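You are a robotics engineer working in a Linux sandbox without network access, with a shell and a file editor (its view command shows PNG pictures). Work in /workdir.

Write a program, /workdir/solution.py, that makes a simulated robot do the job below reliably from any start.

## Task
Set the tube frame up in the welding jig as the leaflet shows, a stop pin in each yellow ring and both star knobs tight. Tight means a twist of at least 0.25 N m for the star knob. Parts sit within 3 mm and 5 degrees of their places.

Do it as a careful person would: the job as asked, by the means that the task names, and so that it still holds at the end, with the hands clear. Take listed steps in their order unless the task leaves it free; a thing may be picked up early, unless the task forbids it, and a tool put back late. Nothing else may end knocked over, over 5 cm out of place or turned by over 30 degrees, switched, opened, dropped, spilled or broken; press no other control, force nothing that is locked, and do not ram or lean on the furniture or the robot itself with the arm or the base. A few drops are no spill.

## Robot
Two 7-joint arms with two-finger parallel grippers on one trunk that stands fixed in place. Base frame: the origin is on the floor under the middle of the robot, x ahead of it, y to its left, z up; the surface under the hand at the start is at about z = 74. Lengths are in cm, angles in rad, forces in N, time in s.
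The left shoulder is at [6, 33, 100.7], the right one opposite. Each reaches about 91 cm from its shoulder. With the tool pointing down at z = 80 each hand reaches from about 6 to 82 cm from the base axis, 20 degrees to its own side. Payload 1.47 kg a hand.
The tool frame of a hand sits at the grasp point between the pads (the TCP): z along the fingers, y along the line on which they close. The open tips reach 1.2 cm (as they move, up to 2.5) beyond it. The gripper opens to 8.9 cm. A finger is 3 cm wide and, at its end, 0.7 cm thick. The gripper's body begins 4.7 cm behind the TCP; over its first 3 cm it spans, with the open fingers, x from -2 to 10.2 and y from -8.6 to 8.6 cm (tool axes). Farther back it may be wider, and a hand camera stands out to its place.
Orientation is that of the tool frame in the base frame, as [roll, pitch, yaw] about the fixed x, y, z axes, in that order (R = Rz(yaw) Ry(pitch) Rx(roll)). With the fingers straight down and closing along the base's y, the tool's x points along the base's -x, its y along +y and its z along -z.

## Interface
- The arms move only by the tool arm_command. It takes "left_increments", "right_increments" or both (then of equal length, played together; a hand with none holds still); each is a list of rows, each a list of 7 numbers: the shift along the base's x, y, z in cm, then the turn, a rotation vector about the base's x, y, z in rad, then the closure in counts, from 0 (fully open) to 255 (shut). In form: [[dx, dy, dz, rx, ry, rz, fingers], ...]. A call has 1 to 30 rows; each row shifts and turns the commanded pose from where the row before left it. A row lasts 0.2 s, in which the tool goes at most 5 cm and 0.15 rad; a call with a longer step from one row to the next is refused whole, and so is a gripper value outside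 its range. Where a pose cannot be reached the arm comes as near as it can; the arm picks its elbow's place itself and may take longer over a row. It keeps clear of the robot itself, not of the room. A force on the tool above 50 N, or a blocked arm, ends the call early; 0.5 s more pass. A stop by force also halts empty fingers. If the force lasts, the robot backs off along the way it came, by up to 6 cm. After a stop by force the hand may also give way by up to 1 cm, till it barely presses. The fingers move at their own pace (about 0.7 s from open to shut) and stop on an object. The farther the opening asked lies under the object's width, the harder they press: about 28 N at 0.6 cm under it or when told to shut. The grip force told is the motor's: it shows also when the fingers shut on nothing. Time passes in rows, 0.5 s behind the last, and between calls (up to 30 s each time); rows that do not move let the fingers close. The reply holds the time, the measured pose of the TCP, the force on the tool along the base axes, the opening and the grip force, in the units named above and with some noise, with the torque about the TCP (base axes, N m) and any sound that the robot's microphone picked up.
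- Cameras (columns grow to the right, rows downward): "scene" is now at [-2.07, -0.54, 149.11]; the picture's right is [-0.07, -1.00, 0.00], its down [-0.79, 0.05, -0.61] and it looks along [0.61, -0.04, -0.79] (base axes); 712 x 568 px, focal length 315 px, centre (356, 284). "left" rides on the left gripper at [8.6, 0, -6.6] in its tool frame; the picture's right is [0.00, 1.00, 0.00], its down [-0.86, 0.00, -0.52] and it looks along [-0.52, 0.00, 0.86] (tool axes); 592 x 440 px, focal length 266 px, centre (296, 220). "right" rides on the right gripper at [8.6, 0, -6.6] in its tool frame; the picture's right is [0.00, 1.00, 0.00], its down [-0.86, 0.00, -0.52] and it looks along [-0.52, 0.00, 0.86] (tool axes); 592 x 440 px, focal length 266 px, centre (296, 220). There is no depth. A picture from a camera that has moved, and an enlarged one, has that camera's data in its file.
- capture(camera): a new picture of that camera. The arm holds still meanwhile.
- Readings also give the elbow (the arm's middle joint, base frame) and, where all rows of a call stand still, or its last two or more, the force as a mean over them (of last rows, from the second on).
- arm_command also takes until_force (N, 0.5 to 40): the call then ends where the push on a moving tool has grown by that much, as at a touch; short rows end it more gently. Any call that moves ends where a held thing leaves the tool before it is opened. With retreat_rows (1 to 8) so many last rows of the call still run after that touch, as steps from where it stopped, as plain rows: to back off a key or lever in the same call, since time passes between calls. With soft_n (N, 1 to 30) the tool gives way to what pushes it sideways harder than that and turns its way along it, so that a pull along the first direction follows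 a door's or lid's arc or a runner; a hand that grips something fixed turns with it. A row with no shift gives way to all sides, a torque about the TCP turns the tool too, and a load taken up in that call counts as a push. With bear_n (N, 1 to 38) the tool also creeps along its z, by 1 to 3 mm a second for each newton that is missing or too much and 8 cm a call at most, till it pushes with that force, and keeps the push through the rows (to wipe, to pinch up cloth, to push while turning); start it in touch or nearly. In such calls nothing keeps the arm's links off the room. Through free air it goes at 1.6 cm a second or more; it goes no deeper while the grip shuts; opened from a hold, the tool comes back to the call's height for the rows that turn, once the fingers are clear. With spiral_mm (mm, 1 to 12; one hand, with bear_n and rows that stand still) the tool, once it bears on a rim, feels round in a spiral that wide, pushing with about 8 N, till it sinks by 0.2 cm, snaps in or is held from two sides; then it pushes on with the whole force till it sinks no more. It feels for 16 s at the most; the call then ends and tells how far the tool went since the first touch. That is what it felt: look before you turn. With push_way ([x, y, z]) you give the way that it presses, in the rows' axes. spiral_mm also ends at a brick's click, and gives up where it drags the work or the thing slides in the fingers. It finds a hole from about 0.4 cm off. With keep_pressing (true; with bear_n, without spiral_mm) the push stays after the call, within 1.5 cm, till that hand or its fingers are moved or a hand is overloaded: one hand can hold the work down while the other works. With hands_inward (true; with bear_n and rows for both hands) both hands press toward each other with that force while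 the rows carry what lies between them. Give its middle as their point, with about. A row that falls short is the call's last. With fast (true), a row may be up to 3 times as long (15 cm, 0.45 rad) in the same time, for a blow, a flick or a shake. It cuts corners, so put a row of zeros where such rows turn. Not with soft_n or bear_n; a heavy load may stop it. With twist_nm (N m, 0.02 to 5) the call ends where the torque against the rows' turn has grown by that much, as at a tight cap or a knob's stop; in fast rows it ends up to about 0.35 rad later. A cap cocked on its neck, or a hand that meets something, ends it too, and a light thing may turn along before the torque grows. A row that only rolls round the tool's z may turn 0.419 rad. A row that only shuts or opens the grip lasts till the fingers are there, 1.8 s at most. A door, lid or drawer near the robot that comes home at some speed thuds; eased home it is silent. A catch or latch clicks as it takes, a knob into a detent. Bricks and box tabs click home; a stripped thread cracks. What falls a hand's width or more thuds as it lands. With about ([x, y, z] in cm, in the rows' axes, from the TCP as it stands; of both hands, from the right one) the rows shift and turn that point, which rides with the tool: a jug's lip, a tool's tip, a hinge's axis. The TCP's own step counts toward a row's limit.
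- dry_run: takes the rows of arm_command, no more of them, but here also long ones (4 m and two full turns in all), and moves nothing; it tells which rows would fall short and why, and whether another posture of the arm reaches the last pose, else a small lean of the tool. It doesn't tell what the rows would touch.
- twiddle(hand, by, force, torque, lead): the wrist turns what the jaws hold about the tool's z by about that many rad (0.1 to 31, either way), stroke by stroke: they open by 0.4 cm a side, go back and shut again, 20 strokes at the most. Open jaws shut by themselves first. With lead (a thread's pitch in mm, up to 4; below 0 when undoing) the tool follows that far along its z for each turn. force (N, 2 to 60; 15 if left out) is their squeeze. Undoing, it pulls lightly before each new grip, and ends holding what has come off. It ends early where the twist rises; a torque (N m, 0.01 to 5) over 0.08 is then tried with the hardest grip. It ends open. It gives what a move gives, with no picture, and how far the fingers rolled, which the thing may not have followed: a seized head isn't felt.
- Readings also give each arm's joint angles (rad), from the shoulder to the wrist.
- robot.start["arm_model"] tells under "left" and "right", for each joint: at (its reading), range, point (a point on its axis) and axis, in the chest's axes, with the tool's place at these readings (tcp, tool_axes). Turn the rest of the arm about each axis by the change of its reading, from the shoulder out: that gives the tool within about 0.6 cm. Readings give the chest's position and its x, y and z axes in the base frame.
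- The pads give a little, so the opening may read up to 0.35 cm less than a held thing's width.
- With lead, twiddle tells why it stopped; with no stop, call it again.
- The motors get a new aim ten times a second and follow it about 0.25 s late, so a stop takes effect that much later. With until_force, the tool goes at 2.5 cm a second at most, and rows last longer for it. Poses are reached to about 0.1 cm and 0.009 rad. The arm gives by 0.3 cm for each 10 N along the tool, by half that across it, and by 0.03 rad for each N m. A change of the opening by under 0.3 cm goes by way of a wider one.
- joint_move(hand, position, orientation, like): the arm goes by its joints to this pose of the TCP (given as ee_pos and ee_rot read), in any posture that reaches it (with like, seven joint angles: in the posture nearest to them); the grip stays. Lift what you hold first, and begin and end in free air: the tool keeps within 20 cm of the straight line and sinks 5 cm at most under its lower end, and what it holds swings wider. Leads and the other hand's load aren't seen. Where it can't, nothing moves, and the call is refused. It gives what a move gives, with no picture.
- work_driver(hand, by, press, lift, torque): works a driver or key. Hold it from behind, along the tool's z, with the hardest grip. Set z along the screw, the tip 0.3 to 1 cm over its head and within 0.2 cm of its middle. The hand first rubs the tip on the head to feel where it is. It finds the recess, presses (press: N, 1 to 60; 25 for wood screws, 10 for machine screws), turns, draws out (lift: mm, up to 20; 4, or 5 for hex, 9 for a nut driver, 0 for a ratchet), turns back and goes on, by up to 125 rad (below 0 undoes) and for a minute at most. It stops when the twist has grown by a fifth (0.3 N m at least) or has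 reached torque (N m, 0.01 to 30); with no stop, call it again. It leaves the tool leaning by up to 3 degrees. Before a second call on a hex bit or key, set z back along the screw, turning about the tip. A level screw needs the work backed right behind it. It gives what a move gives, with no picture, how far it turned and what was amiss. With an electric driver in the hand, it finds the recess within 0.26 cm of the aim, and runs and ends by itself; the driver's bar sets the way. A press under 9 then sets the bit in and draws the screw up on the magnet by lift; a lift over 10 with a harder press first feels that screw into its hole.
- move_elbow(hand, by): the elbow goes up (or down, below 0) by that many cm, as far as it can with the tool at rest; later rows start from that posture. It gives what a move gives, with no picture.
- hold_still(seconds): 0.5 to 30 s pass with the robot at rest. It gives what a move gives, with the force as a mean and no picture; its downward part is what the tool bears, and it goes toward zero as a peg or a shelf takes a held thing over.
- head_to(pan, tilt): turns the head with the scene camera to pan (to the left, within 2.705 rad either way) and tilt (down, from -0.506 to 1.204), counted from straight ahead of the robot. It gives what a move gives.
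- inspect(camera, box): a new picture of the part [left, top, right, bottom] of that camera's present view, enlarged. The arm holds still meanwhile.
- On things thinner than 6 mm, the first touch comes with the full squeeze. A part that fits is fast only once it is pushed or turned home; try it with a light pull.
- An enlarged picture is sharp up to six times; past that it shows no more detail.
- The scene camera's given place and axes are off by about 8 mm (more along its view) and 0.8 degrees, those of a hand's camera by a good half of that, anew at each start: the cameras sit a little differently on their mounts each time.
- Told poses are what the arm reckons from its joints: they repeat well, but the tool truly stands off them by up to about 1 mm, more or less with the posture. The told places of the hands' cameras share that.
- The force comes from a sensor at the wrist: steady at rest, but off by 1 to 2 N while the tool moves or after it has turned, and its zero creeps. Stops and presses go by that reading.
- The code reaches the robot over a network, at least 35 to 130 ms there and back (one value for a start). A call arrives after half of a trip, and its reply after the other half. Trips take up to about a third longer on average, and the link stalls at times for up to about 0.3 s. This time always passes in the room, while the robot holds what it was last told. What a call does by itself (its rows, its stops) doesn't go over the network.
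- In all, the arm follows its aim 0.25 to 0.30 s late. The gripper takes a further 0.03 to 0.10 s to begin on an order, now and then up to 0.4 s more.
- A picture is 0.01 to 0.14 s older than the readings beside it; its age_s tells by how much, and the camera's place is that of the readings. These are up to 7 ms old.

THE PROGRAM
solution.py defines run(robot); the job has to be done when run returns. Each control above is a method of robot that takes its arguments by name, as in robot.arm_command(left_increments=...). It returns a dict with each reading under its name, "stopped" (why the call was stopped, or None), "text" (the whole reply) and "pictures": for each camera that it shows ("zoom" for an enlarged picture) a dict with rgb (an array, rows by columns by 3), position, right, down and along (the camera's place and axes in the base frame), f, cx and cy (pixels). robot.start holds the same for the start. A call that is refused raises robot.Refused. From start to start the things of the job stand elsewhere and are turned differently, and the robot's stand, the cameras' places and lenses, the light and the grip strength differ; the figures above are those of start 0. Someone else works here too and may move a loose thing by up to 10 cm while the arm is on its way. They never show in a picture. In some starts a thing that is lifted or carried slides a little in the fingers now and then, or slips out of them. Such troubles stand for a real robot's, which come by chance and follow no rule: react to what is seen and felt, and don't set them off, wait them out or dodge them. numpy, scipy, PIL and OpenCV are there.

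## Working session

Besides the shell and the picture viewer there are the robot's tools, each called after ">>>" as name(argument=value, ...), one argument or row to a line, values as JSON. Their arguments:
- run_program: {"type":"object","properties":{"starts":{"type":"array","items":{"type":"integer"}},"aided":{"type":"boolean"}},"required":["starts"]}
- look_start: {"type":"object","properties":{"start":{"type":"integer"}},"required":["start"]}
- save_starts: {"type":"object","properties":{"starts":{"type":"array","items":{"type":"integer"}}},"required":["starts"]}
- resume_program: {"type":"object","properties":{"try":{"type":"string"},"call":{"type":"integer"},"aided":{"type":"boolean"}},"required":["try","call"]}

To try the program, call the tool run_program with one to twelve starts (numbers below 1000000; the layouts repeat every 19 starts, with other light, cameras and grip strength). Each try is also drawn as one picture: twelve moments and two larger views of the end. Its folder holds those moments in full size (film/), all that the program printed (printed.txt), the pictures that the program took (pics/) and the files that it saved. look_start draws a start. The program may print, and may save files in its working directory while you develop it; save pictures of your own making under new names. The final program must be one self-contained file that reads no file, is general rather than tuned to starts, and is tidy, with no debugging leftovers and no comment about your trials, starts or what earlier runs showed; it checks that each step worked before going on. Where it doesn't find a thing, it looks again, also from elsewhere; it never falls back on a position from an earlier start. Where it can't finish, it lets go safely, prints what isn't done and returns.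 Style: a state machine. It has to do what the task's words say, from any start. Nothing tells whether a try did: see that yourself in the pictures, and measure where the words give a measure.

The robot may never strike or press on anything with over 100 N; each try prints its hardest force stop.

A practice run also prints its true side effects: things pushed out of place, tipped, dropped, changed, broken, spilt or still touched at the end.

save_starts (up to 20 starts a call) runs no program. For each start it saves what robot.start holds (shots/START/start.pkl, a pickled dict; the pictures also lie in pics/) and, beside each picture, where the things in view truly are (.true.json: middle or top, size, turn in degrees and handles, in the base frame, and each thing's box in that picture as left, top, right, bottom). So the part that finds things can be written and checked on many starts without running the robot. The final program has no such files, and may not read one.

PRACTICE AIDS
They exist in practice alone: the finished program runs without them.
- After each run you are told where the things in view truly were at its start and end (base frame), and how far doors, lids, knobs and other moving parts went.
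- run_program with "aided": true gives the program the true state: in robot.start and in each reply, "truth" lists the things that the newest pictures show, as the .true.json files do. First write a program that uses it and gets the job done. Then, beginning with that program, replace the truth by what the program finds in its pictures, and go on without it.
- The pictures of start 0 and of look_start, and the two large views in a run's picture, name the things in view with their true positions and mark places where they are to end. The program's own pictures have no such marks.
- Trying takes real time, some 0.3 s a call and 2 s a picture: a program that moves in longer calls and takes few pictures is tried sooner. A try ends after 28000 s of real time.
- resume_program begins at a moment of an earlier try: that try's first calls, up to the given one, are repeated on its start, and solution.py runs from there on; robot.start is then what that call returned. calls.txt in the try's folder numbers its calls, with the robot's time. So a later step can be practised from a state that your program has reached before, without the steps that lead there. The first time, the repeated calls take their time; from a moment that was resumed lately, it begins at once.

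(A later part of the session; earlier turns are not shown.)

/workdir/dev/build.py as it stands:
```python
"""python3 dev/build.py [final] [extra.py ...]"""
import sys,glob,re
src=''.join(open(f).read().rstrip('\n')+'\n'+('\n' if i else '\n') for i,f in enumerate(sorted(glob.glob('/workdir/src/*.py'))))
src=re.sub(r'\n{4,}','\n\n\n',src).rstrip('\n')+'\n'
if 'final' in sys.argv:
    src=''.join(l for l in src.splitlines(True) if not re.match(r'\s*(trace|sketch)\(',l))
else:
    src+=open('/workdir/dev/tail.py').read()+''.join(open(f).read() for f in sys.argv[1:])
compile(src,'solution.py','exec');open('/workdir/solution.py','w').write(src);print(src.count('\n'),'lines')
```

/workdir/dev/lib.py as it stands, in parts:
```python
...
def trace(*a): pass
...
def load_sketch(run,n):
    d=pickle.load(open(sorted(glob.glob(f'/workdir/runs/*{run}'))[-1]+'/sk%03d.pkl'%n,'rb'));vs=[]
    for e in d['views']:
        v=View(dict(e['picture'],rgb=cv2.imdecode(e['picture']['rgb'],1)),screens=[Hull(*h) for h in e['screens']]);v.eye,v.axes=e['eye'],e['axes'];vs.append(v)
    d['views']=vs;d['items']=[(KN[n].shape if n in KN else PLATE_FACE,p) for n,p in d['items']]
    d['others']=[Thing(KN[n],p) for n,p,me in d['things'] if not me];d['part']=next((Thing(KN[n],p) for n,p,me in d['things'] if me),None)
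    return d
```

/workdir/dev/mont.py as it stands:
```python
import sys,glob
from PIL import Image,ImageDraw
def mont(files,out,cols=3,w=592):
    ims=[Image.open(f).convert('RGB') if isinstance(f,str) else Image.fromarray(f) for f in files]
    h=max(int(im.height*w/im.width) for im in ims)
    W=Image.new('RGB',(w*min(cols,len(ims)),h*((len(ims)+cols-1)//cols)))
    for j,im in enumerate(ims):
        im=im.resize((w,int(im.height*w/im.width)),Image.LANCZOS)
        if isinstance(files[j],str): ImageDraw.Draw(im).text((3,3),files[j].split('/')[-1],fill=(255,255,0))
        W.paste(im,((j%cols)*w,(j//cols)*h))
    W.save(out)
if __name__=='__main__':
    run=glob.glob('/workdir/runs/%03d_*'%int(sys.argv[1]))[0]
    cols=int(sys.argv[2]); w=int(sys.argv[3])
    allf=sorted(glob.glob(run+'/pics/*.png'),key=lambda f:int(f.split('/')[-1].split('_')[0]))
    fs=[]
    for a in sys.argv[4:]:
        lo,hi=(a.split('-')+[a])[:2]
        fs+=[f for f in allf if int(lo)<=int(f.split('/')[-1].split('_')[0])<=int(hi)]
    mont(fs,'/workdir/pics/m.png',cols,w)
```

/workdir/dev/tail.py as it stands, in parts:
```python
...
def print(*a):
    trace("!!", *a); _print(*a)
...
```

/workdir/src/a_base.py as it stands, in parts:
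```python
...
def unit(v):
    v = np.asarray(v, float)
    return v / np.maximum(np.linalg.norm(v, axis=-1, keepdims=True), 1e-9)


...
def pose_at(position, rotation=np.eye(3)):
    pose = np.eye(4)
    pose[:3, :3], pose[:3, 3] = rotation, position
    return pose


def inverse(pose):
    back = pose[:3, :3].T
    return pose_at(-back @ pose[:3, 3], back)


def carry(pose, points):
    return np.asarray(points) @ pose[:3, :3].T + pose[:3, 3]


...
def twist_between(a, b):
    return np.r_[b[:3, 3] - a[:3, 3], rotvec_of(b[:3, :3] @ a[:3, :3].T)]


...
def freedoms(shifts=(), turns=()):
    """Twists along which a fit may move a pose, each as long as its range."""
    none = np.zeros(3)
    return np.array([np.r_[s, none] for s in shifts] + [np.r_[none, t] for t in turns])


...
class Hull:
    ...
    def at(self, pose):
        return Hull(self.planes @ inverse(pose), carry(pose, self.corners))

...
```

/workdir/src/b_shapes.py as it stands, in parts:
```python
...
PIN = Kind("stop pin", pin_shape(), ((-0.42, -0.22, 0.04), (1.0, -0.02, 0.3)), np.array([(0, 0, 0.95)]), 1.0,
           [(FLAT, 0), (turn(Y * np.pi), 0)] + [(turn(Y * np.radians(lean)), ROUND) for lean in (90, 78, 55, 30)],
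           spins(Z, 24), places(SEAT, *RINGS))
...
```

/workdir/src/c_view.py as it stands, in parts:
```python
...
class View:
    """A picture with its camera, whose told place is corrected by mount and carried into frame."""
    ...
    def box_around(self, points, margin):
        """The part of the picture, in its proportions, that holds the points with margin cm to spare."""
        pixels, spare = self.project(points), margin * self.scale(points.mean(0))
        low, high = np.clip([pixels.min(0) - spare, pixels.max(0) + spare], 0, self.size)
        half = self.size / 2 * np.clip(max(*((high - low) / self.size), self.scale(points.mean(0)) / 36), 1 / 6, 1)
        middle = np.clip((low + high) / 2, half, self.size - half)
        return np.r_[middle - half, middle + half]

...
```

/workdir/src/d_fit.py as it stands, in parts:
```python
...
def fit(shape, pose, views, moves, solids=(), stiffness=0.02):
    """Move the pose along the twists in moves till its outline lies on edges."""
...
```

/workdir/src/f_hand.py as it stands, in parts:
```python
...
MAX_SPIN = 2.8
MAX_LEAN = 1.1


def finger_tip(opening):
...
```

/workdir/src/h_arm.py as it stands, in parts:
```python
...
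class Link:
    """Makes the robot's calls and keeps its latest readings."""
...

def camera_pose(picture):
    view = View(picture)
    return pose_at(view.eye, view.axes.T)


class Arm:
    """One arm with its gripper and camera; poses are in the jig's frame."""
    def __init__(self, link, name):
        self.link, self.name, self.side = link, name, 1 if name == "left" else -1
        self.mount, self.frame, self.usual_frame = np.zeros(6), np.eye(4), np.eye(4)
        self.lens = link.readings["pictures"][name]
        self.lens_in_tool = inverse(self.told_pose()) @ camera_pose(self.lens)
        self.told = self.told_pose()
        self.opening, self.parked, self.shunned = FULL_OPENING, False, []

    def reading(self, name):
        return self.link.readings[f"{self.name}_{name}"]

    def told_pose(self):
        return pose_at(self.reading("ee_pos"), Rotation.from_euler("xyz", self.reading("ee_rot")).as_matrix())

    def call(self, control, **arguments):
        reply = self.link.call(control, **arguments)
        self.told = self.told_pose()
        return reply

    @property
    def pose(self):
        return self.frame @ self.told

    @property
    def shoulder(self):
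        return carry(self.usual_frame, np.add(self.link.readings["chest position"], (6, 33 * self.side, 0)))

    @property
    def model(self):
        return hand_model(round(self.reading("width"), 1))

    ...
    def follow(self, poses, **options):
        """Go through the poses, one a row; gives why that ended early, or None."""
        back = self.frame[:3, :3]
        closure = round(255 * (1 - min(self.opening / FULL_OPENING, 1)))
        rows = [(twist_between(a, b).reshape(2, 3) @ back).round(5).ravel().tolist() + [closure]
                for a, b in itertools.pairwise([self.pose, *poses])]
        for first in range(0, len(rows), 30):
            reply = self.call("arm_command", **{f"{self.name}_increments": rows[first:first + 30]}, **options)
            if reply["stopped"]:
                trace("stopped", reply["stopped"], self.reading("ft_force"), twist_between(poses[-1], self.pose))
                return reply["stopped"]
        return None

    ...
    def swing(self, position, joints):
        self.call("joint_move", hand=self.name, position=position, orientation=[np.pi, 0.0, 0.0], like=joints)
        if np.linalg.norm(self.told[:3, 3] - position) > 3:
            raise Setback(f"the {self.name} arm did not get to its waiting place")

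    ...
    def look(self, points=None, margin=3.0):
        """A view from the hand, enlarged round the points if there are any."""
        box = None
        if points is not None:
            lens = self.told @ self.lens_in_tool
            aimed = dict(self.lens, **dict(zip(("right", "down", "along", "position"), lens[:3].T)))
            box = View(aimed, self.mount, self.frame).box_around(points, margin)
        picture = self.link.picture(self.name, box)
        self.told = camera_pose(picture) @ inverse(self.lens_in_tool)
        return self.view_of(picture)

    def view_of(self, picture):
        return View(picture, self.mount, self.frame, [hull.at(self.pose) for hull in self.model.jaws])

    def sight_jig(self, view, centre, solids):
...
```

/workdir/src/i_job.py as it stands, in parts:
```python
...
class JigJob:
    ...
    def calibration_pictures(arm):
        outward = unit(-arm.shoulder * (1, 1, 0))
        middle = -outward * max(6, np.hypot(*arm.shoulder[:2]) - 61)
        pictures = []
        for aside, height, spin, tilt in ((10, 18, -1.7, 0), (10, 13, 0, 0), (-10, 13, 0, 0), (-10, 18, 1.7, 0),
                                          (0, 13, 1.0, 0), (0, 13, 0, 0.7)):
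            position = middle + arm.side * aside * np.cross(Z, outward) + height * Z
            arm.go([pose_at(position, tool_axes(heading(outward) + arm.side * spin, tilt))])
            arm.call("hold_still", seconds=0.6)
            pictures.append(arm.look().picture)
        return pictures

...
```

View /workdir/pics/m.png

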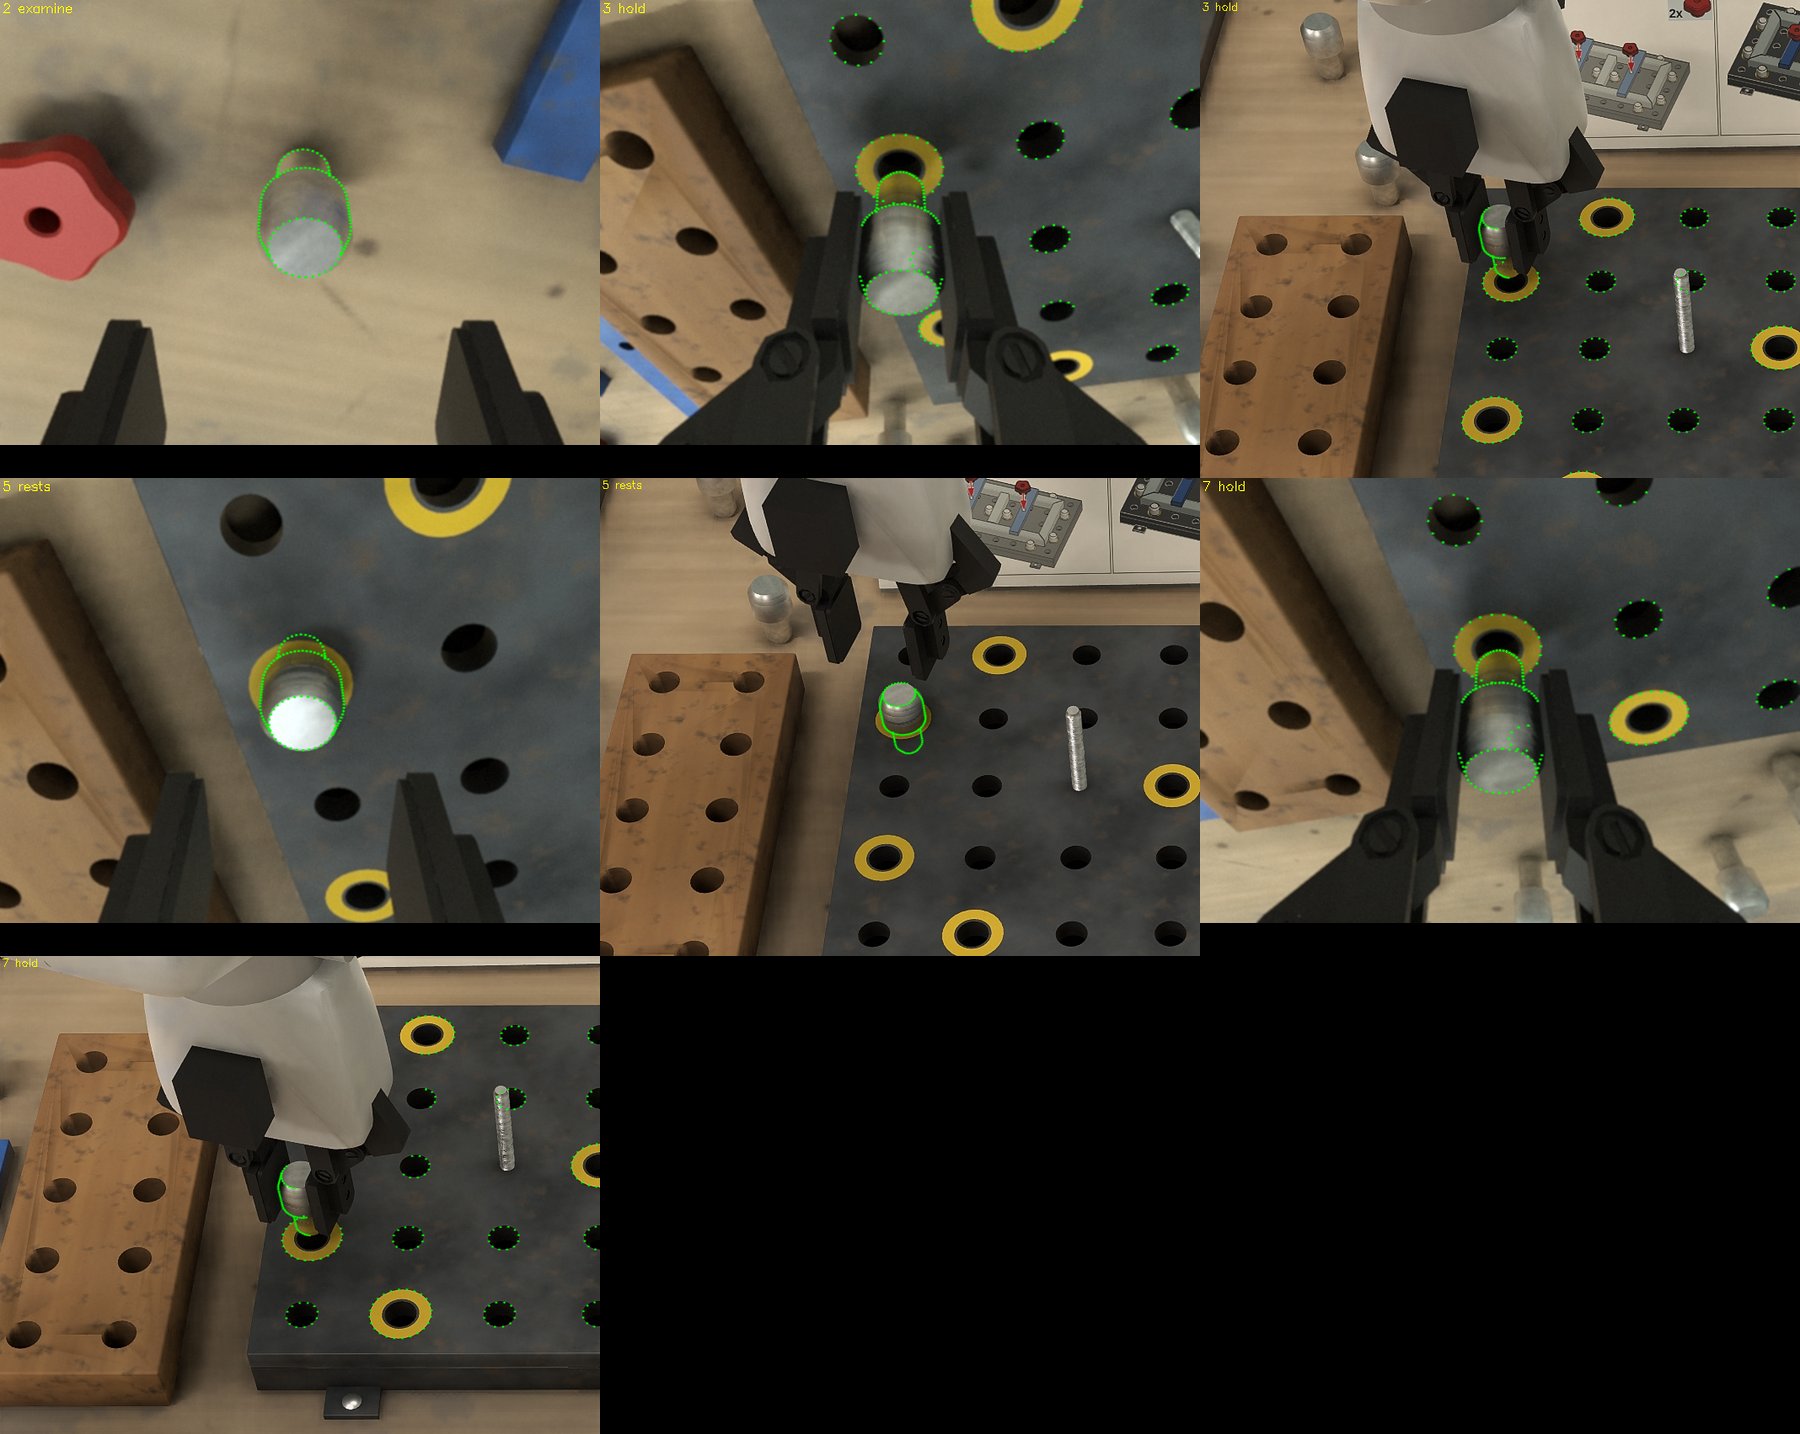

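```bash
cd /workdir && ls runs/012_start16 | head -30; sed -n 1,200p runs/012_start16/calls.txt | cut -c1-220 | sed -n 60,100p; cat > dev/t.py <<'E'
from lib import *
for n in (2,3,4,5):
    d=load_sketch('012_start16',n)
    v=d['views'][0]
    print(n,d['name'],'tool',d['tool'][:3,3],d['tool'][:3,0],'part',d['items'][0][1][:3,3],'in tool',(inverse(d['tool'])@d['items'][0][1])[:3,3],'held',None if d['held'] is None else d['held'][:3,3],'eye in tool',carry(inverse(d['tool']),v.eye))
    for vs in ([v],d['views'][1:]):
        if vs:
            p=d['items'][0][1]
            m=fit(PIN.shape,p,vs,freedoms(.5*np.eye(3)));print('   free',m.pose[:3,3]-p[:3,3],m.support)
            m=fit(PIN.shape,p,vs,freedoms(.5*np.eye(3)[:2]));print('   xy',m.pose[:3,3]-p[:3,3],m.support)
E
python3 dev/t.py
```

```text
calls.txt
film
film.png
pics
printed.txt
sk001.pkl
sk002.pkl
sk003.pkl
sk004.pkl
sk005.pkl
sk006.pkl
sk007.pkl
sk008.pkl
sk009.pkl
sk010.pkl
sk011.pkl
sk012.pkl
sk013.pkl
solution.py
trace.txt
60 112.4 s arm_command
61 113.6 s arm_command
62 114.8 s arm_command
63 118.2 s arm_command
64 119.8 s arm_command
65 121.8 s arm_command
66 125.7 s arm_command
67 125.7 s inspect
68 125.8 s inspect
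69 127.2 s arm_command
70 128.4 s arm_command
71 129.6 s arm_command
72 131.6 s arm_command
73 133.2 s arm_command
74 133.3 s inspect
75 133.4 s inspect
76 134.8 s arm_command
77 136.0 s arm_command
78 137.2 s arm_command
79 139.1 s arm_command
80 142.6 s arm_command
81 144.0 s arm_command
82 146.2 s arm_command
83 146.3 s inspect
84 146.4 s inspect
85 153.3 s arm_command
86 153.4 s inspect
87 155.8 s arm_command
88 157.0 s arm_command
89 160.4 s arm_command
90 161.8 s arm_command
91 163.8 s arm_command
92 166.6 s arm_command
93 166.7 s inspect
94 166.8 s inspect
95 168.2 s arm_command
96 169.3 s arm_command
97 170.5 s arm_command
98 172.6 s arm_command
99 174.2 s arm_command
100 174.2 s inspect
2 examine tool [-17.06  43.19   6.86] [0.97 0.26 0.  ] part [-16.69  43.14  -1.1 ] in tool [0.34 0.11 7.96] held None eye in tool [ 9.39 -0.08 -6.2 ]
   free [0.08 0.02 0.13] 0.7550093321047368
   xy [-0. -0.  0.] 0.7308080524551802
3 hold tool [ 4.64 17.56  4.93] [ 0.97 -0.25  0.01] part [ 5.01 17.45  2.95] in tool [0.37 0.01 1.98] held [-0.02  0.    2.03] eye in tool [ 9.39 -0.08 -6.2 ]
   free [ 0.04 -0.02  0.03] 0.6965860973709244
   xy [ 0.   -0.01  0.  ] 0.6985697518928556
   free [-0.03  0.01  0.05] 0.5149236111851275
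   xy [0.01 0.03 0.  ] 0.5146635377395433
4 hold tool [ 4.32 17.66  4.95] [ 0.97 -0.26 -0.  ] part [ 4.67 17.55  2.97] in tool [0.37 0.01 1.98] held [0.37 0.01 1.98] eye in tool [ 9.39 -0.08 -6.2 ]
   free [ 0.04 -0.02  0.04] 0.6376245492797783
   xy [ 0.   -0.01  0.  ] 0.6426119839326809
   free [-0.01  0.02  0.01] 0.6370688707173298
   xy [0.   0.02 0.  ] 0.6396359440218136
5 rests tool [ 4.59 17.65  7.46] [ 0.97 -0.26  0.02] part [ 5.01 17.46 -0.08] in tool [0.33 0.08 7.54] held None eye in tool [ 9.39 -0.08 -6.2 ]
   free [ 0.02 -0.01  0.04] 0.6799275367097057
   xy [ 0.   -0.01  0.  ] 0.6772790255457899
   free [ 0.02  0.02 -0.02] 0.563632618799133
   xy [0.   0.01 0.  ] 0.5642432625105049
```

```bash
cd /workdir && ls shots | head -30; cat > dev/t.py <<'E'
from lib import *
np.set_printoptions(precision=3)
for s in (0,3,16):
    st=pickle.load(open(f'shots/{s}/start.pkl','rb'))
    for n in('left','right'):
        T=pose_at(st[n+'_ee_pos'],Rotation.from_euler('xyz',st[n+'_ee_rot']).as_matrix())
        p=st['pictures'][n]
        print(s,n,(inverse(T)@camera_pose(p))[:3].T.ravel(),p['position'],p['right'],p['along'],st[n+'_ee_pos'],st[n+'_ee_rot'],p.keys())
E
python3 dev/t.py; cat dev/collect.py | head -80; ls runs/012_start16/pics | head -50
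```

```text
0
1
10
11
12
13
14
15
16
17
18
19
1909
2
28
3
4
5
6
7
8
9
0 left [-0.001  1.     0.001 -0.855 -0.    -0.519 -0.519 -0.001  0.855  8.693  0.1   -6.653] [ 33.18  19.9  109.74] [-0.001  1.    -0.001] [ 0.517 -0.001 -0.856] [41.86, 19.81, 103.07] [-3.141, -0.002, -3.14] dict_keys(['position', 'right', 'down', 'along', 'f', 'cx', 'cy', 'age_s', 'rgb'])
0 right [-0.001  1.     0.003 -0.856  0.001 -0.517 -0.517 -0.003  0.856  8.587 -0.031 -6.677] [ 29.04 -10.87 115.95] [ 0.     1.    -0.003] [ 0.519 -0.002 -0.855] [37.64, -10.83, 109.29] [3.141, 0.002, -3.141] dict_keys(['position', 'right', 'down', 'along', 'f', 'cx', 'cy', 'age_s', 'rgb'])
3 left [ 0.     1.     0.    -0.856  0.001 -0.517 -0.517 -0.     0.856  8.777  0.028 -6.608] [ 30.45  24.53 115.97] [-0.001  1.     0.   ] [ 0.519  0.001 -0.855] [39.24, 24.51, 109.38] [-3.142, 0.002, -3.141] dict_keys(['position', 'right', 'down', 'along', 'f', 'cx', 'cy', 'age_s', 'rgb'])
3 right [-0.     1.     0.002 -0.856  0.001 -0.517 -0.517 -0.002  0.856  8.57   0.058 -6.67 ] [ 38.68 -12.77 112.36] [-0.002  1.    -0.001] [ 0.517 -0.    -0.856] [47.25, -12.81, 105.69] [3.141, 0.0, -3.14] dict_keys(['position', 'right', 'down', 'along', 'f', 'cx', 'cy', 'age_s', 'rgb'])
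16 left [-0.001  1.     0.001 -0.856 -0.001 -0.518 -0.518 -0.002  0.856  8.84   0.026 -6.65 ] [ 30.15  24.83 118.39] [ 0.001  1.    -0.001] [ 0.518 -0.001 -0.856] [38.99, 24.81, 111.74] [-3.142, 0.0, 3.142] dict_keys(['position', 'right', 'down', 'along', 'f', 'cx', 'cy', 'age_s', 'rgb'])
16 right [-0.     1.     0.002 -0.856  0.001 -0.517 -0.517 -0.002  0.856  8.53   0.069 -6.7  ] [ 28.38 -12.97 114.28] [ 0.002  1.    -0.001] [ 0.517 -0.002 -0.856] [36.91, -13.05, 107.58] [-3.142, 0.0, 3.14] dict_keys(['position', 'right', 'down', 'along', 'f', 'cx', 'cy', 'age_s', 'rgb'])
import numpy as np, time, pickle
from scipy.spatial.transform import Rotation as Rot
def tool(yaw,tilt=0.0):
    # yaw: azimuth of the camera side; tilt>0: fingers point toward the camera side (camera rises)
    return (Rot.from_euler('z',yaw,degrees=True)*Rot.from_euler('y',-tilt,degrees=True)*Rot.from_euler('x',np.pi)).as_matrix()
class B:
    def __init__(s,robot):
        s.r=robot; s.last=robot.start; s.g={'left':0,'right':0}; s.log=[]
    def pose(s,h):
        return np.array(s.last[h+'_ee_pos']),Rot.from_euler('xyz',s.last[h+'_ee_rot']).as_matrix()
    def cmd(s,h,rows,**k):
        s.last=s.r.arm_command(**{h+'_increments':[[float(x) for x in r] for r in rows]},**k)
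        if s.last['stopped']: print('STOP',s.last['stopped'])
        return s.last
    def go(s,h,p=None,R=None,g=None,v=4.0,**k):
        p0,R0=s.pose(h)
        p=p0 if p is None else np.array(p,float); R=R0 if R is None else R
        if g is not None: s.g[h]=g
        w=Rot.from_matrix(R@R0.T).as_rotvec(); d=p-p0
        n=int(max(1,np.ceil(np.linalg.norm(d)/v),np.ceil(np.linalg.norm(w)/.14)))
        rows=[[*(d/n),*(w/n),s.g[h]]]*n
        for i in range(0,n,30): s.cmd(h,rows[i:i+30],**k)
        p1,R1=s.pose(h)
        print(h,'t',s.last['clock'],'at',p1,'err',np.round(p1-p,2),np.round(Rot.from_matrix(R1@R.T).as_rotvec(),3),'F',s.last[h+'_ft_force'],'w',s.last[h+'_width'],s.last[h+'_gripper_force'],'q',np.round(s.last[h+'_joint angles'],2))
        return s.last
    def cap(s,c,box=None):
        r=s.r.capture(camera=c) if box is None else s.r.inspect(camera=c,box=[int(b) for b in box])
        p=list(r['pictures'].values())[0]
        s.log.append((c,box,p,{k:v for k,v in s.last.items() if k!='pictures'}))
        return p
    def zoom(s,c,P,z):
        if c=='scene':
            p=s.r.start['pictures']['scene']; C=p['position']; M=np.array([p['right'],p['down'],p['along']])
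        else:
            p=s.r.start['pictures'][c]; t,R=s.pose(c); C=t+R@[8.6,0,-6.6]; M=np.array([[0,1,0],[-.856,0,-.517],[-.517,0,.856]])@R.T
        q=M@(np.array(P)-C); u=p['cx']+p['f']*q[0]/q[2]; v=p['cy']+p['f']*q[1]/q[2]
        H,W=p['rgb'].shape[:2]; w=W/z/2;h=H/z/2
        u=np.clip(u,w,W-w);v=np.clip(v,h,H-h)
        return s.cap(c,[u-w,v-h,u+w,v+h])
    def save(s):
        pickle.dump(s.log,open('log.pkl','wb'))
from scipy.optimize import least_squares
def fk(m,q):
    R=np.eye(3);t=np.zeros(3)
    for a,p,q0,qq in zip(m['axis'],m['point'],m['at'],q):
        a=np.array(a)/np.linalg.norm(a);Q=Rot.from_rotvec(a*(qq-q0)).as_matrix();t=t+R@(p-Q@p);R=R@Q
    return R@m['tcp']+t+[0,0,100.7],R@np.array(m['tool_axes']).T
def natural(m,h,p,R):
    sg=1 if h=='left' else -1
    az=np.arctan2(p[1]-33*sg,p[0]-6);q0=np.array([az*m['axis'][0][2],-.6,0,2.2,0,1.5,0])
    def res(q):
        a,b=fk(m,q);return np.r_[a-p,30*Rot.from_matrix(b@R.T).as_rotvec(),10*q[2]]
    return least_squares(res,q0).x
def run(robot):
    t0=time.time()
    b=B(robot);M=robot.start['arm_model'];truth={}
    cap0=b.cap
    def cap(c,box=None):
        r=robot.capture(camera=c) if box is None else robot.inspect(camera=c,box=[int(x) for x in box])
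        p=list(r['pictures'].values())[0]
        for t in r['truth']: truth[(t['name'],round(t['centre'][0]),round(t['centre'][1]))]=t
        b.log.append((c,box,p,{k:v for k,v in b.last.items() if k not in('pictures','truth')}));return p
    b.cap=cap
    def park(h):
        sg=1 if h=='left' else -1;p=np.array([24,42*sg,112.]);R=tool(0)
        q=natural(M[h],h,p,R)
        b.last=robot.joint_move(hand=h,position=p.tolist(),orientation=Rot.from_matrix(R).as_euler('xyz').tolist(),like=q.tolist())
        print('park',b.last['clock'],q.round(2),b.last[h+'_joint angles'],b.last[h+'_elbow'],b.last['stopped'])
    park('left');park('right')
    p=cap('scene')
    import cv2
    hsv=cv2.cvtColor(p['rgb'],cv2.COLOR_RGB2HSV);m=(hsv[...,0]>20)&(hsv[...,0]<36)&(hsv[...,1]>140)&(hsv[...,2]>110)
    v,u=np.nonzero(m);r=np.c_[(u-p['cx'])/p['f'],(v-p['cy'])/p['f'],1+0*u]@np.array([p['right'],p['down'],p['along']])
    P=p['position']+r*((77.2-p['position'][2])/r[:,2:]);P=P[(P[:,0]>45)&(P[:,0]<77)&(abs(P[:,1]+5)<32)]
    c=(np.percentile(P,3,axis=0)+np.percentile(P,97,axis=0))/2 if len(P)>30 else np.array([61.5,-5,77.2]);print(c)
    f=p['f']
    for x,ys,F in ((36,(42,3,-36),1250),(60,(48,14,-20,-54),1500),(86,(42,0,-45),1600)):
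        for y in ys: b.zoom('scene',[x,y+c[1]+5,76],F/f)
    for h,sg in (('left',1),('right',-1)):
        S=np.array([6,33*sg]);d=c[:2]-S;D=np.linalg.norm(d);al=np.degrees(np.arctan2(d[1],d[0]));T=S+d/D*min(D-6,61)
000_left.json
000_left.png
000_right.json
000_right.png
000_scene.json
000_scene.png
005_scene.json
005_scene.png
006_zoom.json
006_zoom.png
011_left.json
011_left.png
015_left.json
015_left.png
018_left.json
018_left.png
022_left.json
022_left.png
025_left.json
025_left.png
029_left.json
029_left.png
037_right.json
037_right.png
041_right.json
041_right.png
044_right.json
044_right.png
048_right.json
048_right.png
051_right.json
051_right.png
055_right.json
055_right.png
059_zoom.json
059_zoom.png
060_zoom.json
060_zoom.png
061_zoom.json
061_zoom.png
062_zoom.json
062_zoom.png
063_zoom.json
063_zoom.png
064_zoom.json
064_zoom.png
065_zoom.json
065_zoom.png
066_zoom.json
066_zoom.png
```

```bash
cd /workdir && cat > dev/t.py <<'E'
from lib import *
np.set_printoptions(precision=3)
for s in (16,3):
    L=pickle.load(open(f'data/survey{s}.pkl','rb'));L.pop()
    for c,box,p,st in L:
        if c=='scene': continue
        T=pose_at(st[c+'_ee_pos'],Rotation.from_euler('xyz',st[c+'_ee_rot']).as_matrix())
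        print(s,c,box is None,(inverse(T)@camera_pose(p))[:3].T.ravel()[6:],p['age_s'])
E
python3 dev/t.py; cat runs/012_start16/pics/000_left.json;  cat runs/012_start16/pics/011_left.json
```

```text
16 left True [-0.516  0.001  0.857  8.494  0.052 -6.638] 0.033
16 left True [-0.517  0.001  0.856  8.599 -0.183 -6.612] 0.017
16 left True [-0.518 -0.001  0.855  8.775  0.121 -6.652] 0.024
16 left True [-0.517 -0.001  0.856  8.449  0.074 -6.612] 0.041
16 left True [-0.517  0.001  0.856  8.48  -0.02  -6.734] 0.021
16 left False [-0.519  0.001  0.855  8.499 -0.07  -6.705] 0.015
16 left False [-0.52   0.     0.854  8.479 -0.02  -6.734] 0.028
16 left False [-0.516  0.     0.857  8.483  0.002 -6.711] 0.022
16 left False [-0.516  0.     0.857  8.47   0.002 -6.706] 0.015
16 left False [-0.516  0.     0.857  8.497  0.011 -6.704] 0.018
16 left False [-0.515  0.     0.857  8.487  0.031 -6.686] 0.042
16 right True [-0.517  0.002  0.856  8.77  -0.009 -6.664] 0.02
16 right True [-0.519 -0.     0.855  8.593  0.108 -6.71 ] 0.037
16 right True [-0.517 -0.     0.856  8.619 -0.122 -6.7  ] 0.031
16 right True [-0.518  0.     0.856  8.767 -0.026 -6.703] 0.024
16 right True [-0.516  0.     0.856  8.806 -0.01  -6.605] 0.048
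16 right False [-0.519  0.002  0.855  8.751 -0.014 -6.637] 0.025
16 right False [-0.519  0.002  0.855  8.759 -0.024 -6.655] 0.038
16 right False [-0.516  0.001  0.857  8.786 -0.069 -6.677] 0.015
16 right False [-0.515  0.001  0.857  8.782 -0.079 -6.69 ] 0.018
3 left True [-0.517 -0.001  0.856  8.523  0.083 -6.623] 0.019
3 left True [-0.518  0.001  0.856  8.621 -0.136 -6.615] 0.039
3 left True [-0.517  0.     0.856  8.796  0.085 -6.625] 0.028
3 left True [-0.518  0.001  0.856  8.527  0.062 -6.607] 0.029
3 left True [-0.517 -0.001  0.856  8.564 -0.081 -6.682] 0.04
3 left False [-0.518 -0.001  0.855  8.534  0.015 -6.639] 0.025
3 left False [-0.519 -0.003  0.855  8.541  0.034 -6.603] 0.045
3 left False [-0.517  0.     0.856  8.513 -0.034 -6.665] 0.036
3 left False [-0.517  0.     0.856  8.513 -0.034 -6.665] 0.046
3 left False [-0.517  0.001  0.856  8.521 -0.03  -6.7  ] 0.023
3 left False [-0.517  0.001  0.856  8.521 -0.03  -6.7  ] 0.014
3 right True [-0.518  0.001  0.856  8.689 -0.012 -6.669] 0.014
3 right True [-0.518  0.     0.856  8.611  0.092 -6.66 ] 0.015
3 right True [-0.516 -0.     0.856  8.592 -0.05  -6.674] 0.02
3 right True [-0.518  0.001  0.855  8.731  0.022 -6.631] 0.034
3 right True [-0.517  0.001  0.856  8.731  0.042 -6.574] 0.043
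3 right False [-0.517  0.002  0.856  8.777 -0.115 -6.671] 0.018
3 right False [-0.517  0.002  0.856  8.773 -0.085 -6.662] 0.042
3 right False [-0.516  0.001  0.857  8.71   0.034 -6.661] 0.044
3 right False [-0.516  0.001  0.857  8.692  0.034 -6.67 ] 0.035
{"position": [30.15, 24.83, 118.39], "right": [0.001, 1.0, -0.0008], "down": [0.8556, -0.0005, 0.5176], "along": [0.5176, -0.0012, -0.8556], "f": 265.5, "cx": 296.0, "cy": 220.0, "age_s": 0.023}{"position": [58.63, 4.85, 101.9], "right": [-0.8024, 0.5968, 0.0021], "down": [0.5116, 0.6859, 0.5175], "along": [0.3073, 0.4163, -0.8557], "f": 265.5, "cx": 296.0, "cy": 220.0, "age_s": 0.027}
```

```bash
cd /workdir && cat > dev/t.py <<'E'
from lib import *
np.set_printoptions(precision=3)
for s in (16,3,7):
    L=pickle.load(open(f'data/survey{s}.pkl','rb'));L.pop()
    st=pickle.load(open(f'shots/{s}/start.pkl','rb'))
    L=[(n,None,st['pictures'][n],st) for n in('left','right')]+L
    for n in('left','right'):
      for c,box,p,st in L:
        if c!=n: continue
        T=pose_at(st[c+'_ee_pos'],Rotation.from_euler('xyz',st[c+'_ee_rot']).as_matrix())
        a=np.arctan2(.5175,.8557)
        N=pose_at((8.6,0,-6.6),np.array([[0,1,0],[-np.cos(a),0,-np.sin(a)],[-np.sin(a),0,np.cos(a)]]).T)
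        C=camera_pose(p)@inverse(N)
        print(s,c,box is None,T[:3,3].round(0),T[:3,0].round(1),twist_between(T,C))
E
python3 dev/t.py
```

```text
16 left True [ 39.  25. 112.] [-1. -0.  0.] [-0.239  0.006  0.051 -0.001 -0.    -0.001]
16 left True [59.  3. 98.] [ 0.9 -0.5 -0. ] [-0.111 -0.006  0.021 -0.002 -0.001 -0.   ]
16 left True [59.  3. 98.] [0.2 1.  0. ] [-0.172  0.029  0.01  -0.    -0.001  0.   ]
16 left True [59.  3. 98.] [-0.8 -0.6  0. ] [-0.2   -0.03   0.057 -0.    -0.001 -0.001]
16 left True [59.  3. 89.] [ 0.9 -0.5 -0. ] [-0.155  0.016  0.003 -0.    -0.001 -0.001]
16 left True [59.  3. 90.] [ 0.6 -0.3  0.7] [-0.14   0.094  0.008 -0.001 -0.001 -0.   ]
16 left False [ 38.  27. 100.] [ 0.9 -0.   0.4] [-0.15   0.054  0.068 -0.     0.002  0.003]
16 left False [ 38.  27. 100.] [ 0.9 -0.   0.4] [-0.189  0.009  0.093  0.     0.003  0.003]
16 left False [ 60.  35. 100.] [0.9 0.  0.4] [-0.131 -0.003  0.049 -0.    -0.002 -0.   ]
16 left False [ 60.  35. 100.] [0.9 0.  0.4] [-0.141 -0.003  0.039 -0.    -0.002 -0.   ]
16 left False [ 78.  27. 100.] [0.9 0.  0.5] [-0.12  -0.012  0.026 -0.    -0.002 -0.   ]
16 left False [ 78.  27. 100.] [0.9 0.  0.5] [-0.112 -0.031  0.003 -0.    -0.003 -0.001]
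16 right True [ 37. -13. 108.] [-1.  0.  0.] [ 0.066  0.054  0.095 -0.002  0.001 -0.   ]
16 right True [59. -4. 98.] [0.9 0.5 0. ] [ 0.155  0.084  0.056 -0.002 -0.002 -0.001]
16 right True [59. -3. 98.] [-0.7  0.7 -0. ] [ 0.082  0.07   0.121 -0.001 -0.001  0.   ]
16 right True [59. -4. 98.] [ 0.2 -1.   0. ] [ 0.124 -0.003  0.096 -0.    -0.001  0.001]
16 right True [59. -4. 89.] [0.9 0.5 0. ] [ 0.131  0.105  0.104 -0.001 -0.    -0.001]
16 right True [59. -4. 90.] [0.6 0.3 0.7] [ 0.136  0.078  0.148  0.    -0.001  0.   ]
16 right False [ 42. -30. 100.] [0.9 0.  0.4] [ 0.11   0.005  0.101 -0.002  0.002 -0.002]
16 right False [ 42. -30. 100.] [0.9 0.  0.4] [ 0.109  0.011  0.121 -0.002  0.002 -0.002]
16 right False [ 68. -30. 100.] [ 0.9 -0.   0.5] [ 0.148  0.065  0.145 -0.001 -0.002 -0.001]
16 right False [ 68. -30. 100.] [ 0.9 -0.   0.5] [ 0.143  0.074  0.153 -0.001 -0.002 -0.001]
3 left True [ 39.  25. 109.] [-1. -0. -0.] [-0.177  0.028  0.007 -0.     0.     0.   ]
3 left True [55. -4. 98.] [ 0.8 -0.6  0. ] [-0.105 -0.014  0.022  0.001 -0.001 -0.   ]
3 left True [55. -4. 98.] [ 0.3  1.  -0. ] [-0.111  0.056  0.015 -0.    -0.001  0.001]
3 left True [55. -4. 98.] [-0.8 -0.5  0. ] [-0.212 -0.034  0.025  0.     0.    -0.   ]
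3 left True [55. -4. 89.] [ 0.8 -0.6 -0. ] [-0.097 -0.004  0.01  -0.001  0.001 -0.001]
3 left True [54. -4. 90.] [ 0.6 -0.4  0.7] [-0.008  0.108  0.031 -0.    -0.001  0.003]
3 left False [ 38.  16. 100.] [0.9 0.  0.4] [-0.082 -0.006  0.014  0.001  0.001  0.   ]
3 left False [ 38.  16. 100.] [0.9 0.  0.4] [-0.076 -0.006 -0.008  0.003  0.002  0.   ]
3 left False [ 60.  24. 100.] [ 0.9 -0.   0.4] [-0.096  0.031  0.024 -0.001 -0.001 -0.   ]
3 left False [ 60.  24. 100.] [ 0.9 -0.   0.4] [-0.096  0.031  0.024 -0.001 -0.001 -0.   ]
3 left False [ 78.  16. 100.] [ 0.8 -0.   0.5] [-0.116  0.018  0.041 -0.001 -0.     0.001]
3 left False [ 78.  16. 100.] [ 0.8 -0.   0.5] [-0.117  0.018  0.041 -0.001 -0.     0.001]
3 right True [ 47. -13. 106.] [-1. -0. -0.] [ 0.026  0.046  0.065 -0.002  0.001 -0.   ]
3 right True [ 58. -13.  98.] [ 0.9  0.4 -0. ] [ 0.084  0.03   0.069 -0.001 -0.     0.001]
3 right True [ 58. -13.  98.] [-0.7  0.8  0. ] [ 0.068  0.072  0.061 -0.     0.     0.001]
3 right True [ 58. -13.  98.] [ 0. -1.  0.] [ 0.056 -0.     0.062 -0.001  0.    -0.001]
3 right True [ 58. -13.  89.] [0.9 0.4 0. ] [ 0.128  0.016  0.039 -0.001  0.001  0.001]
3 right True [ 58. -13.  90.] [0.7 0.3 0.7] [ 0.123 -0.005  0.074 -0.001 -0.    -0.001]
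3 right False [ 42. -41. 100.] [ 0.9 -0.   0.4] [ 0.144  0.09   0.128 -0.002 -0.001  0.001]
3 right False [ 42. -41. 100.] [ 0.9 -0.   0.4] [ 0.141  0.062  0.12  -0.002 -0.     0.   ]
3 right False [ 68. -41. 100.] [0.9 0.  0.5] [ 0.089 -0.036  0.096 -0.001 -0.002 -0.001]
3 right False [ 68. -41. 100.] [0.9 0.  0.5] [ 0.07  -0.037  0.095 -0.001 -0.002 -0.001]
7 left True [ 51.  39. 104.] [-1. -0. -0.] [-0.179  0.007  0.022 -0.     0.002 -0.001]
7 left True [58.  3. 98.] [ 0.9 -0.5 -0. ] [-0.189 -0.014 -0.097  0.001  0.    -0.002]
7 left True [58.  3. 98.] [0.2 1.  0. ] [-0.15   0.055  0.013  0.    -0.    -0.001]
7 left True [58.  3. 98.] [-0.8 -0.6  0. ] [-0.099 -0.001 -0.061  0.002 -0.    -0.002]
7 left True [58.  3. 89.] [ 0.9 -0.5 -0. ] [-0.126 -0.04  -0.005  0.    -0.001 -0.003]
7 left True [58.  3. 90.] [ 0.6 -0.4  0.7] [-0.175 -0.083  0.062  0.     0.001 -0.003]
7 left False [ 38.  26. 100.] [0.9 0.  0.4] [-0.045  0.032  0.119  0.004  0.001  0.   ]
7 left False [ 38.  26. 100.] [0.9 0.  0.4] [-0.038  0.031  0.107  0.005  0.003  0.   ]
7 left False [ 60.  34. 100.] [0.9 0.  0.4] [-0.137  0.021  0.036  0.    -0.    -0.002]
7 left False [ 60.  34. 100.] [0.9 0.  0.4] [-0.138  0.028  0.037 -0.    -0.    -0.002]
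7 left False [ 78.  27. 100.] [0.8 0.  0.5] [-0.121 -0.016  0.039  0.001 -0.    -0.001]
7 left False [ 78.  27. 100.] [0.8 0.  0.5] [-0.11  -0.016  0.039  0.001 -0.    -0.   ]
7 right True [ 39.  -5. 110.] [-1. -0. -0.] [ 0.029  0.068  0.079  0.     0.    -0.002]
7 right True [58. -3. 98.] [ 0.9  0.5 -0. ] [ 0.076  0.116 -0.047  0.    -0.     0.001]
7 right True [58. -3. 98.] [-0.8  0.6  0. ] [-0.025  0.036  0.112  0.002  0.001 -0.   ]
7 right True [58. -4. 98.] [ 0.2 -1.  -0. ] [ 0.089 -0.003  0.06  -0.     0.001  0.   ]
7 right True [58. -3. 89.] [ 0.9  0.5 -0. ] [ 0.131  0.081  0.063  0.    -0.    -0.001]
7 right True [58. -4. 90.] [0.6 0.3 0.7] [ 0.067  0.164  0.119  0.002 -0.002  0.002]
7 right False [ 42. -30. 100.] [0.9 0.  0.4] [ 0.128  0.089  0.14  -0.    -0.    -0.001]
7 right False [ 42. -30. 100.] [0.9 0.  0.4] [ 0.134  0.093  0.143 -0.001  0.    -0.001]
7 right False [ 68. -31. 100.] [ 0.9 -0.   0.5] [ 0.104  0.077  0.11   0.001 -0.001 -0.   ]
7 right False [ 68. -31. 100.] [ 0.9 -0.   0.5] [ 0.102  0.086  0.101  0.001 -0.    -0.   ]
```

```bash
cd /workdir && python3 - <<'E'
import re
p='src/h_arm.py';s=open(p).read()
s=s.replace('''def camera_pose(picture):
    view = View(picture)
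    return pose_at(view.eye, view.axes.T)


''','')
s=s.replace('''        self.lens_in_tool = inverse(self.told_pose()) @ camera_pose(self.lens)
        self.told = self.told_pose()
''','')
s=s.replace('''    def told_pose(self):
        return pose_at(self.reading("ee_pos"), Rotation.from_euler("xyz", self.reading("ee_rot")).as_matrix())

    def call(self, control, **arguments):
        reply = self.link.call(control, **arguments)
        self.told = self.told_pose()
        return reply
''','''    @property
    def told(self):
        return pose_at(self.reading("ee_pos"), Rotation.from_euler("xyz", self.reading("ee_rot")).as_matrix())
''')
s=s.replace('reply = self.call("arm_command"','reply = self.link.call("arm_command"').replace('self.call("joint_move"','self.link.call("joint_move"')
s=s.replace('''        box = None
        if points is not None:
            lens = self.told @ self.lens_in_tool
            aimed = dict(self.lens, **dict(zip(("right", "down", "along", "position"), lens[:3].T)))
            box = View(aimed, self.mount, self.frame).box_around(points, margin)
        picture = self.link.picture(self.name, box)
        self.told = camera_pose(picture) @ inverse(self.lens_in_tool)
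        return self.view_of(picture)

    def view_of(self, picture):
        return View(picture, self.mount, self.frame, [hull.at(self.pose) for hull in self.model.jaws])
''','''        box = None if points is None else self.view_of(self.lens).box_around(points, margin)
        return self.view_of(self.link.picture(self.name, box))

    def view_of(self, picture):
        """The picture as taken from where the tool now is."""
        placed = dict(zip(("right", "down", "along", "position"), (self.told @ CAMERA_ON_TOOL)[:3].T))
        return View(picture | placed, self.mount, self.frame, [hull.at(self.pose) for hull in self.model.jaws])
''')
open(p,'w').write(s)
p='src/f_hand.py';s=open(p).read()
s=s.replace('''MAX_LEAN = 1.1
''','''MAX_LEAN = 1.1
CAMERA_ON_TOOL = pose_at((8.6, 0, -6.6), unit([(0, 1, 0), (-0.86, 0, -0.52), (-0.52, 0, 0.86)]).T)
''')
open(p,'w').write(s)
p='src/i_job.py';s=open(p).read()
s=s.replace('arm.call(','self.link.call(')
open(p,'w').write(s)
E
cat > dev/x_keys.py <<'E'
_pic=Link.picture
def _p(self,camera,box=None):
    if camera!='scene' and not getattr(self,'_k',0)>3:
        self._k=getattr(self,'_k',0)+1
        r=self.robot.inspect(camera=camera,box=[0,0,200,150]); trace('KEYS',str(list(r.keys())),r['text'][:300])
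    return _pic(self,camera,box)
Link.picture=_p
E
python3 dev/build.py dev/x_keys.py
```

```text
1881 lines
```

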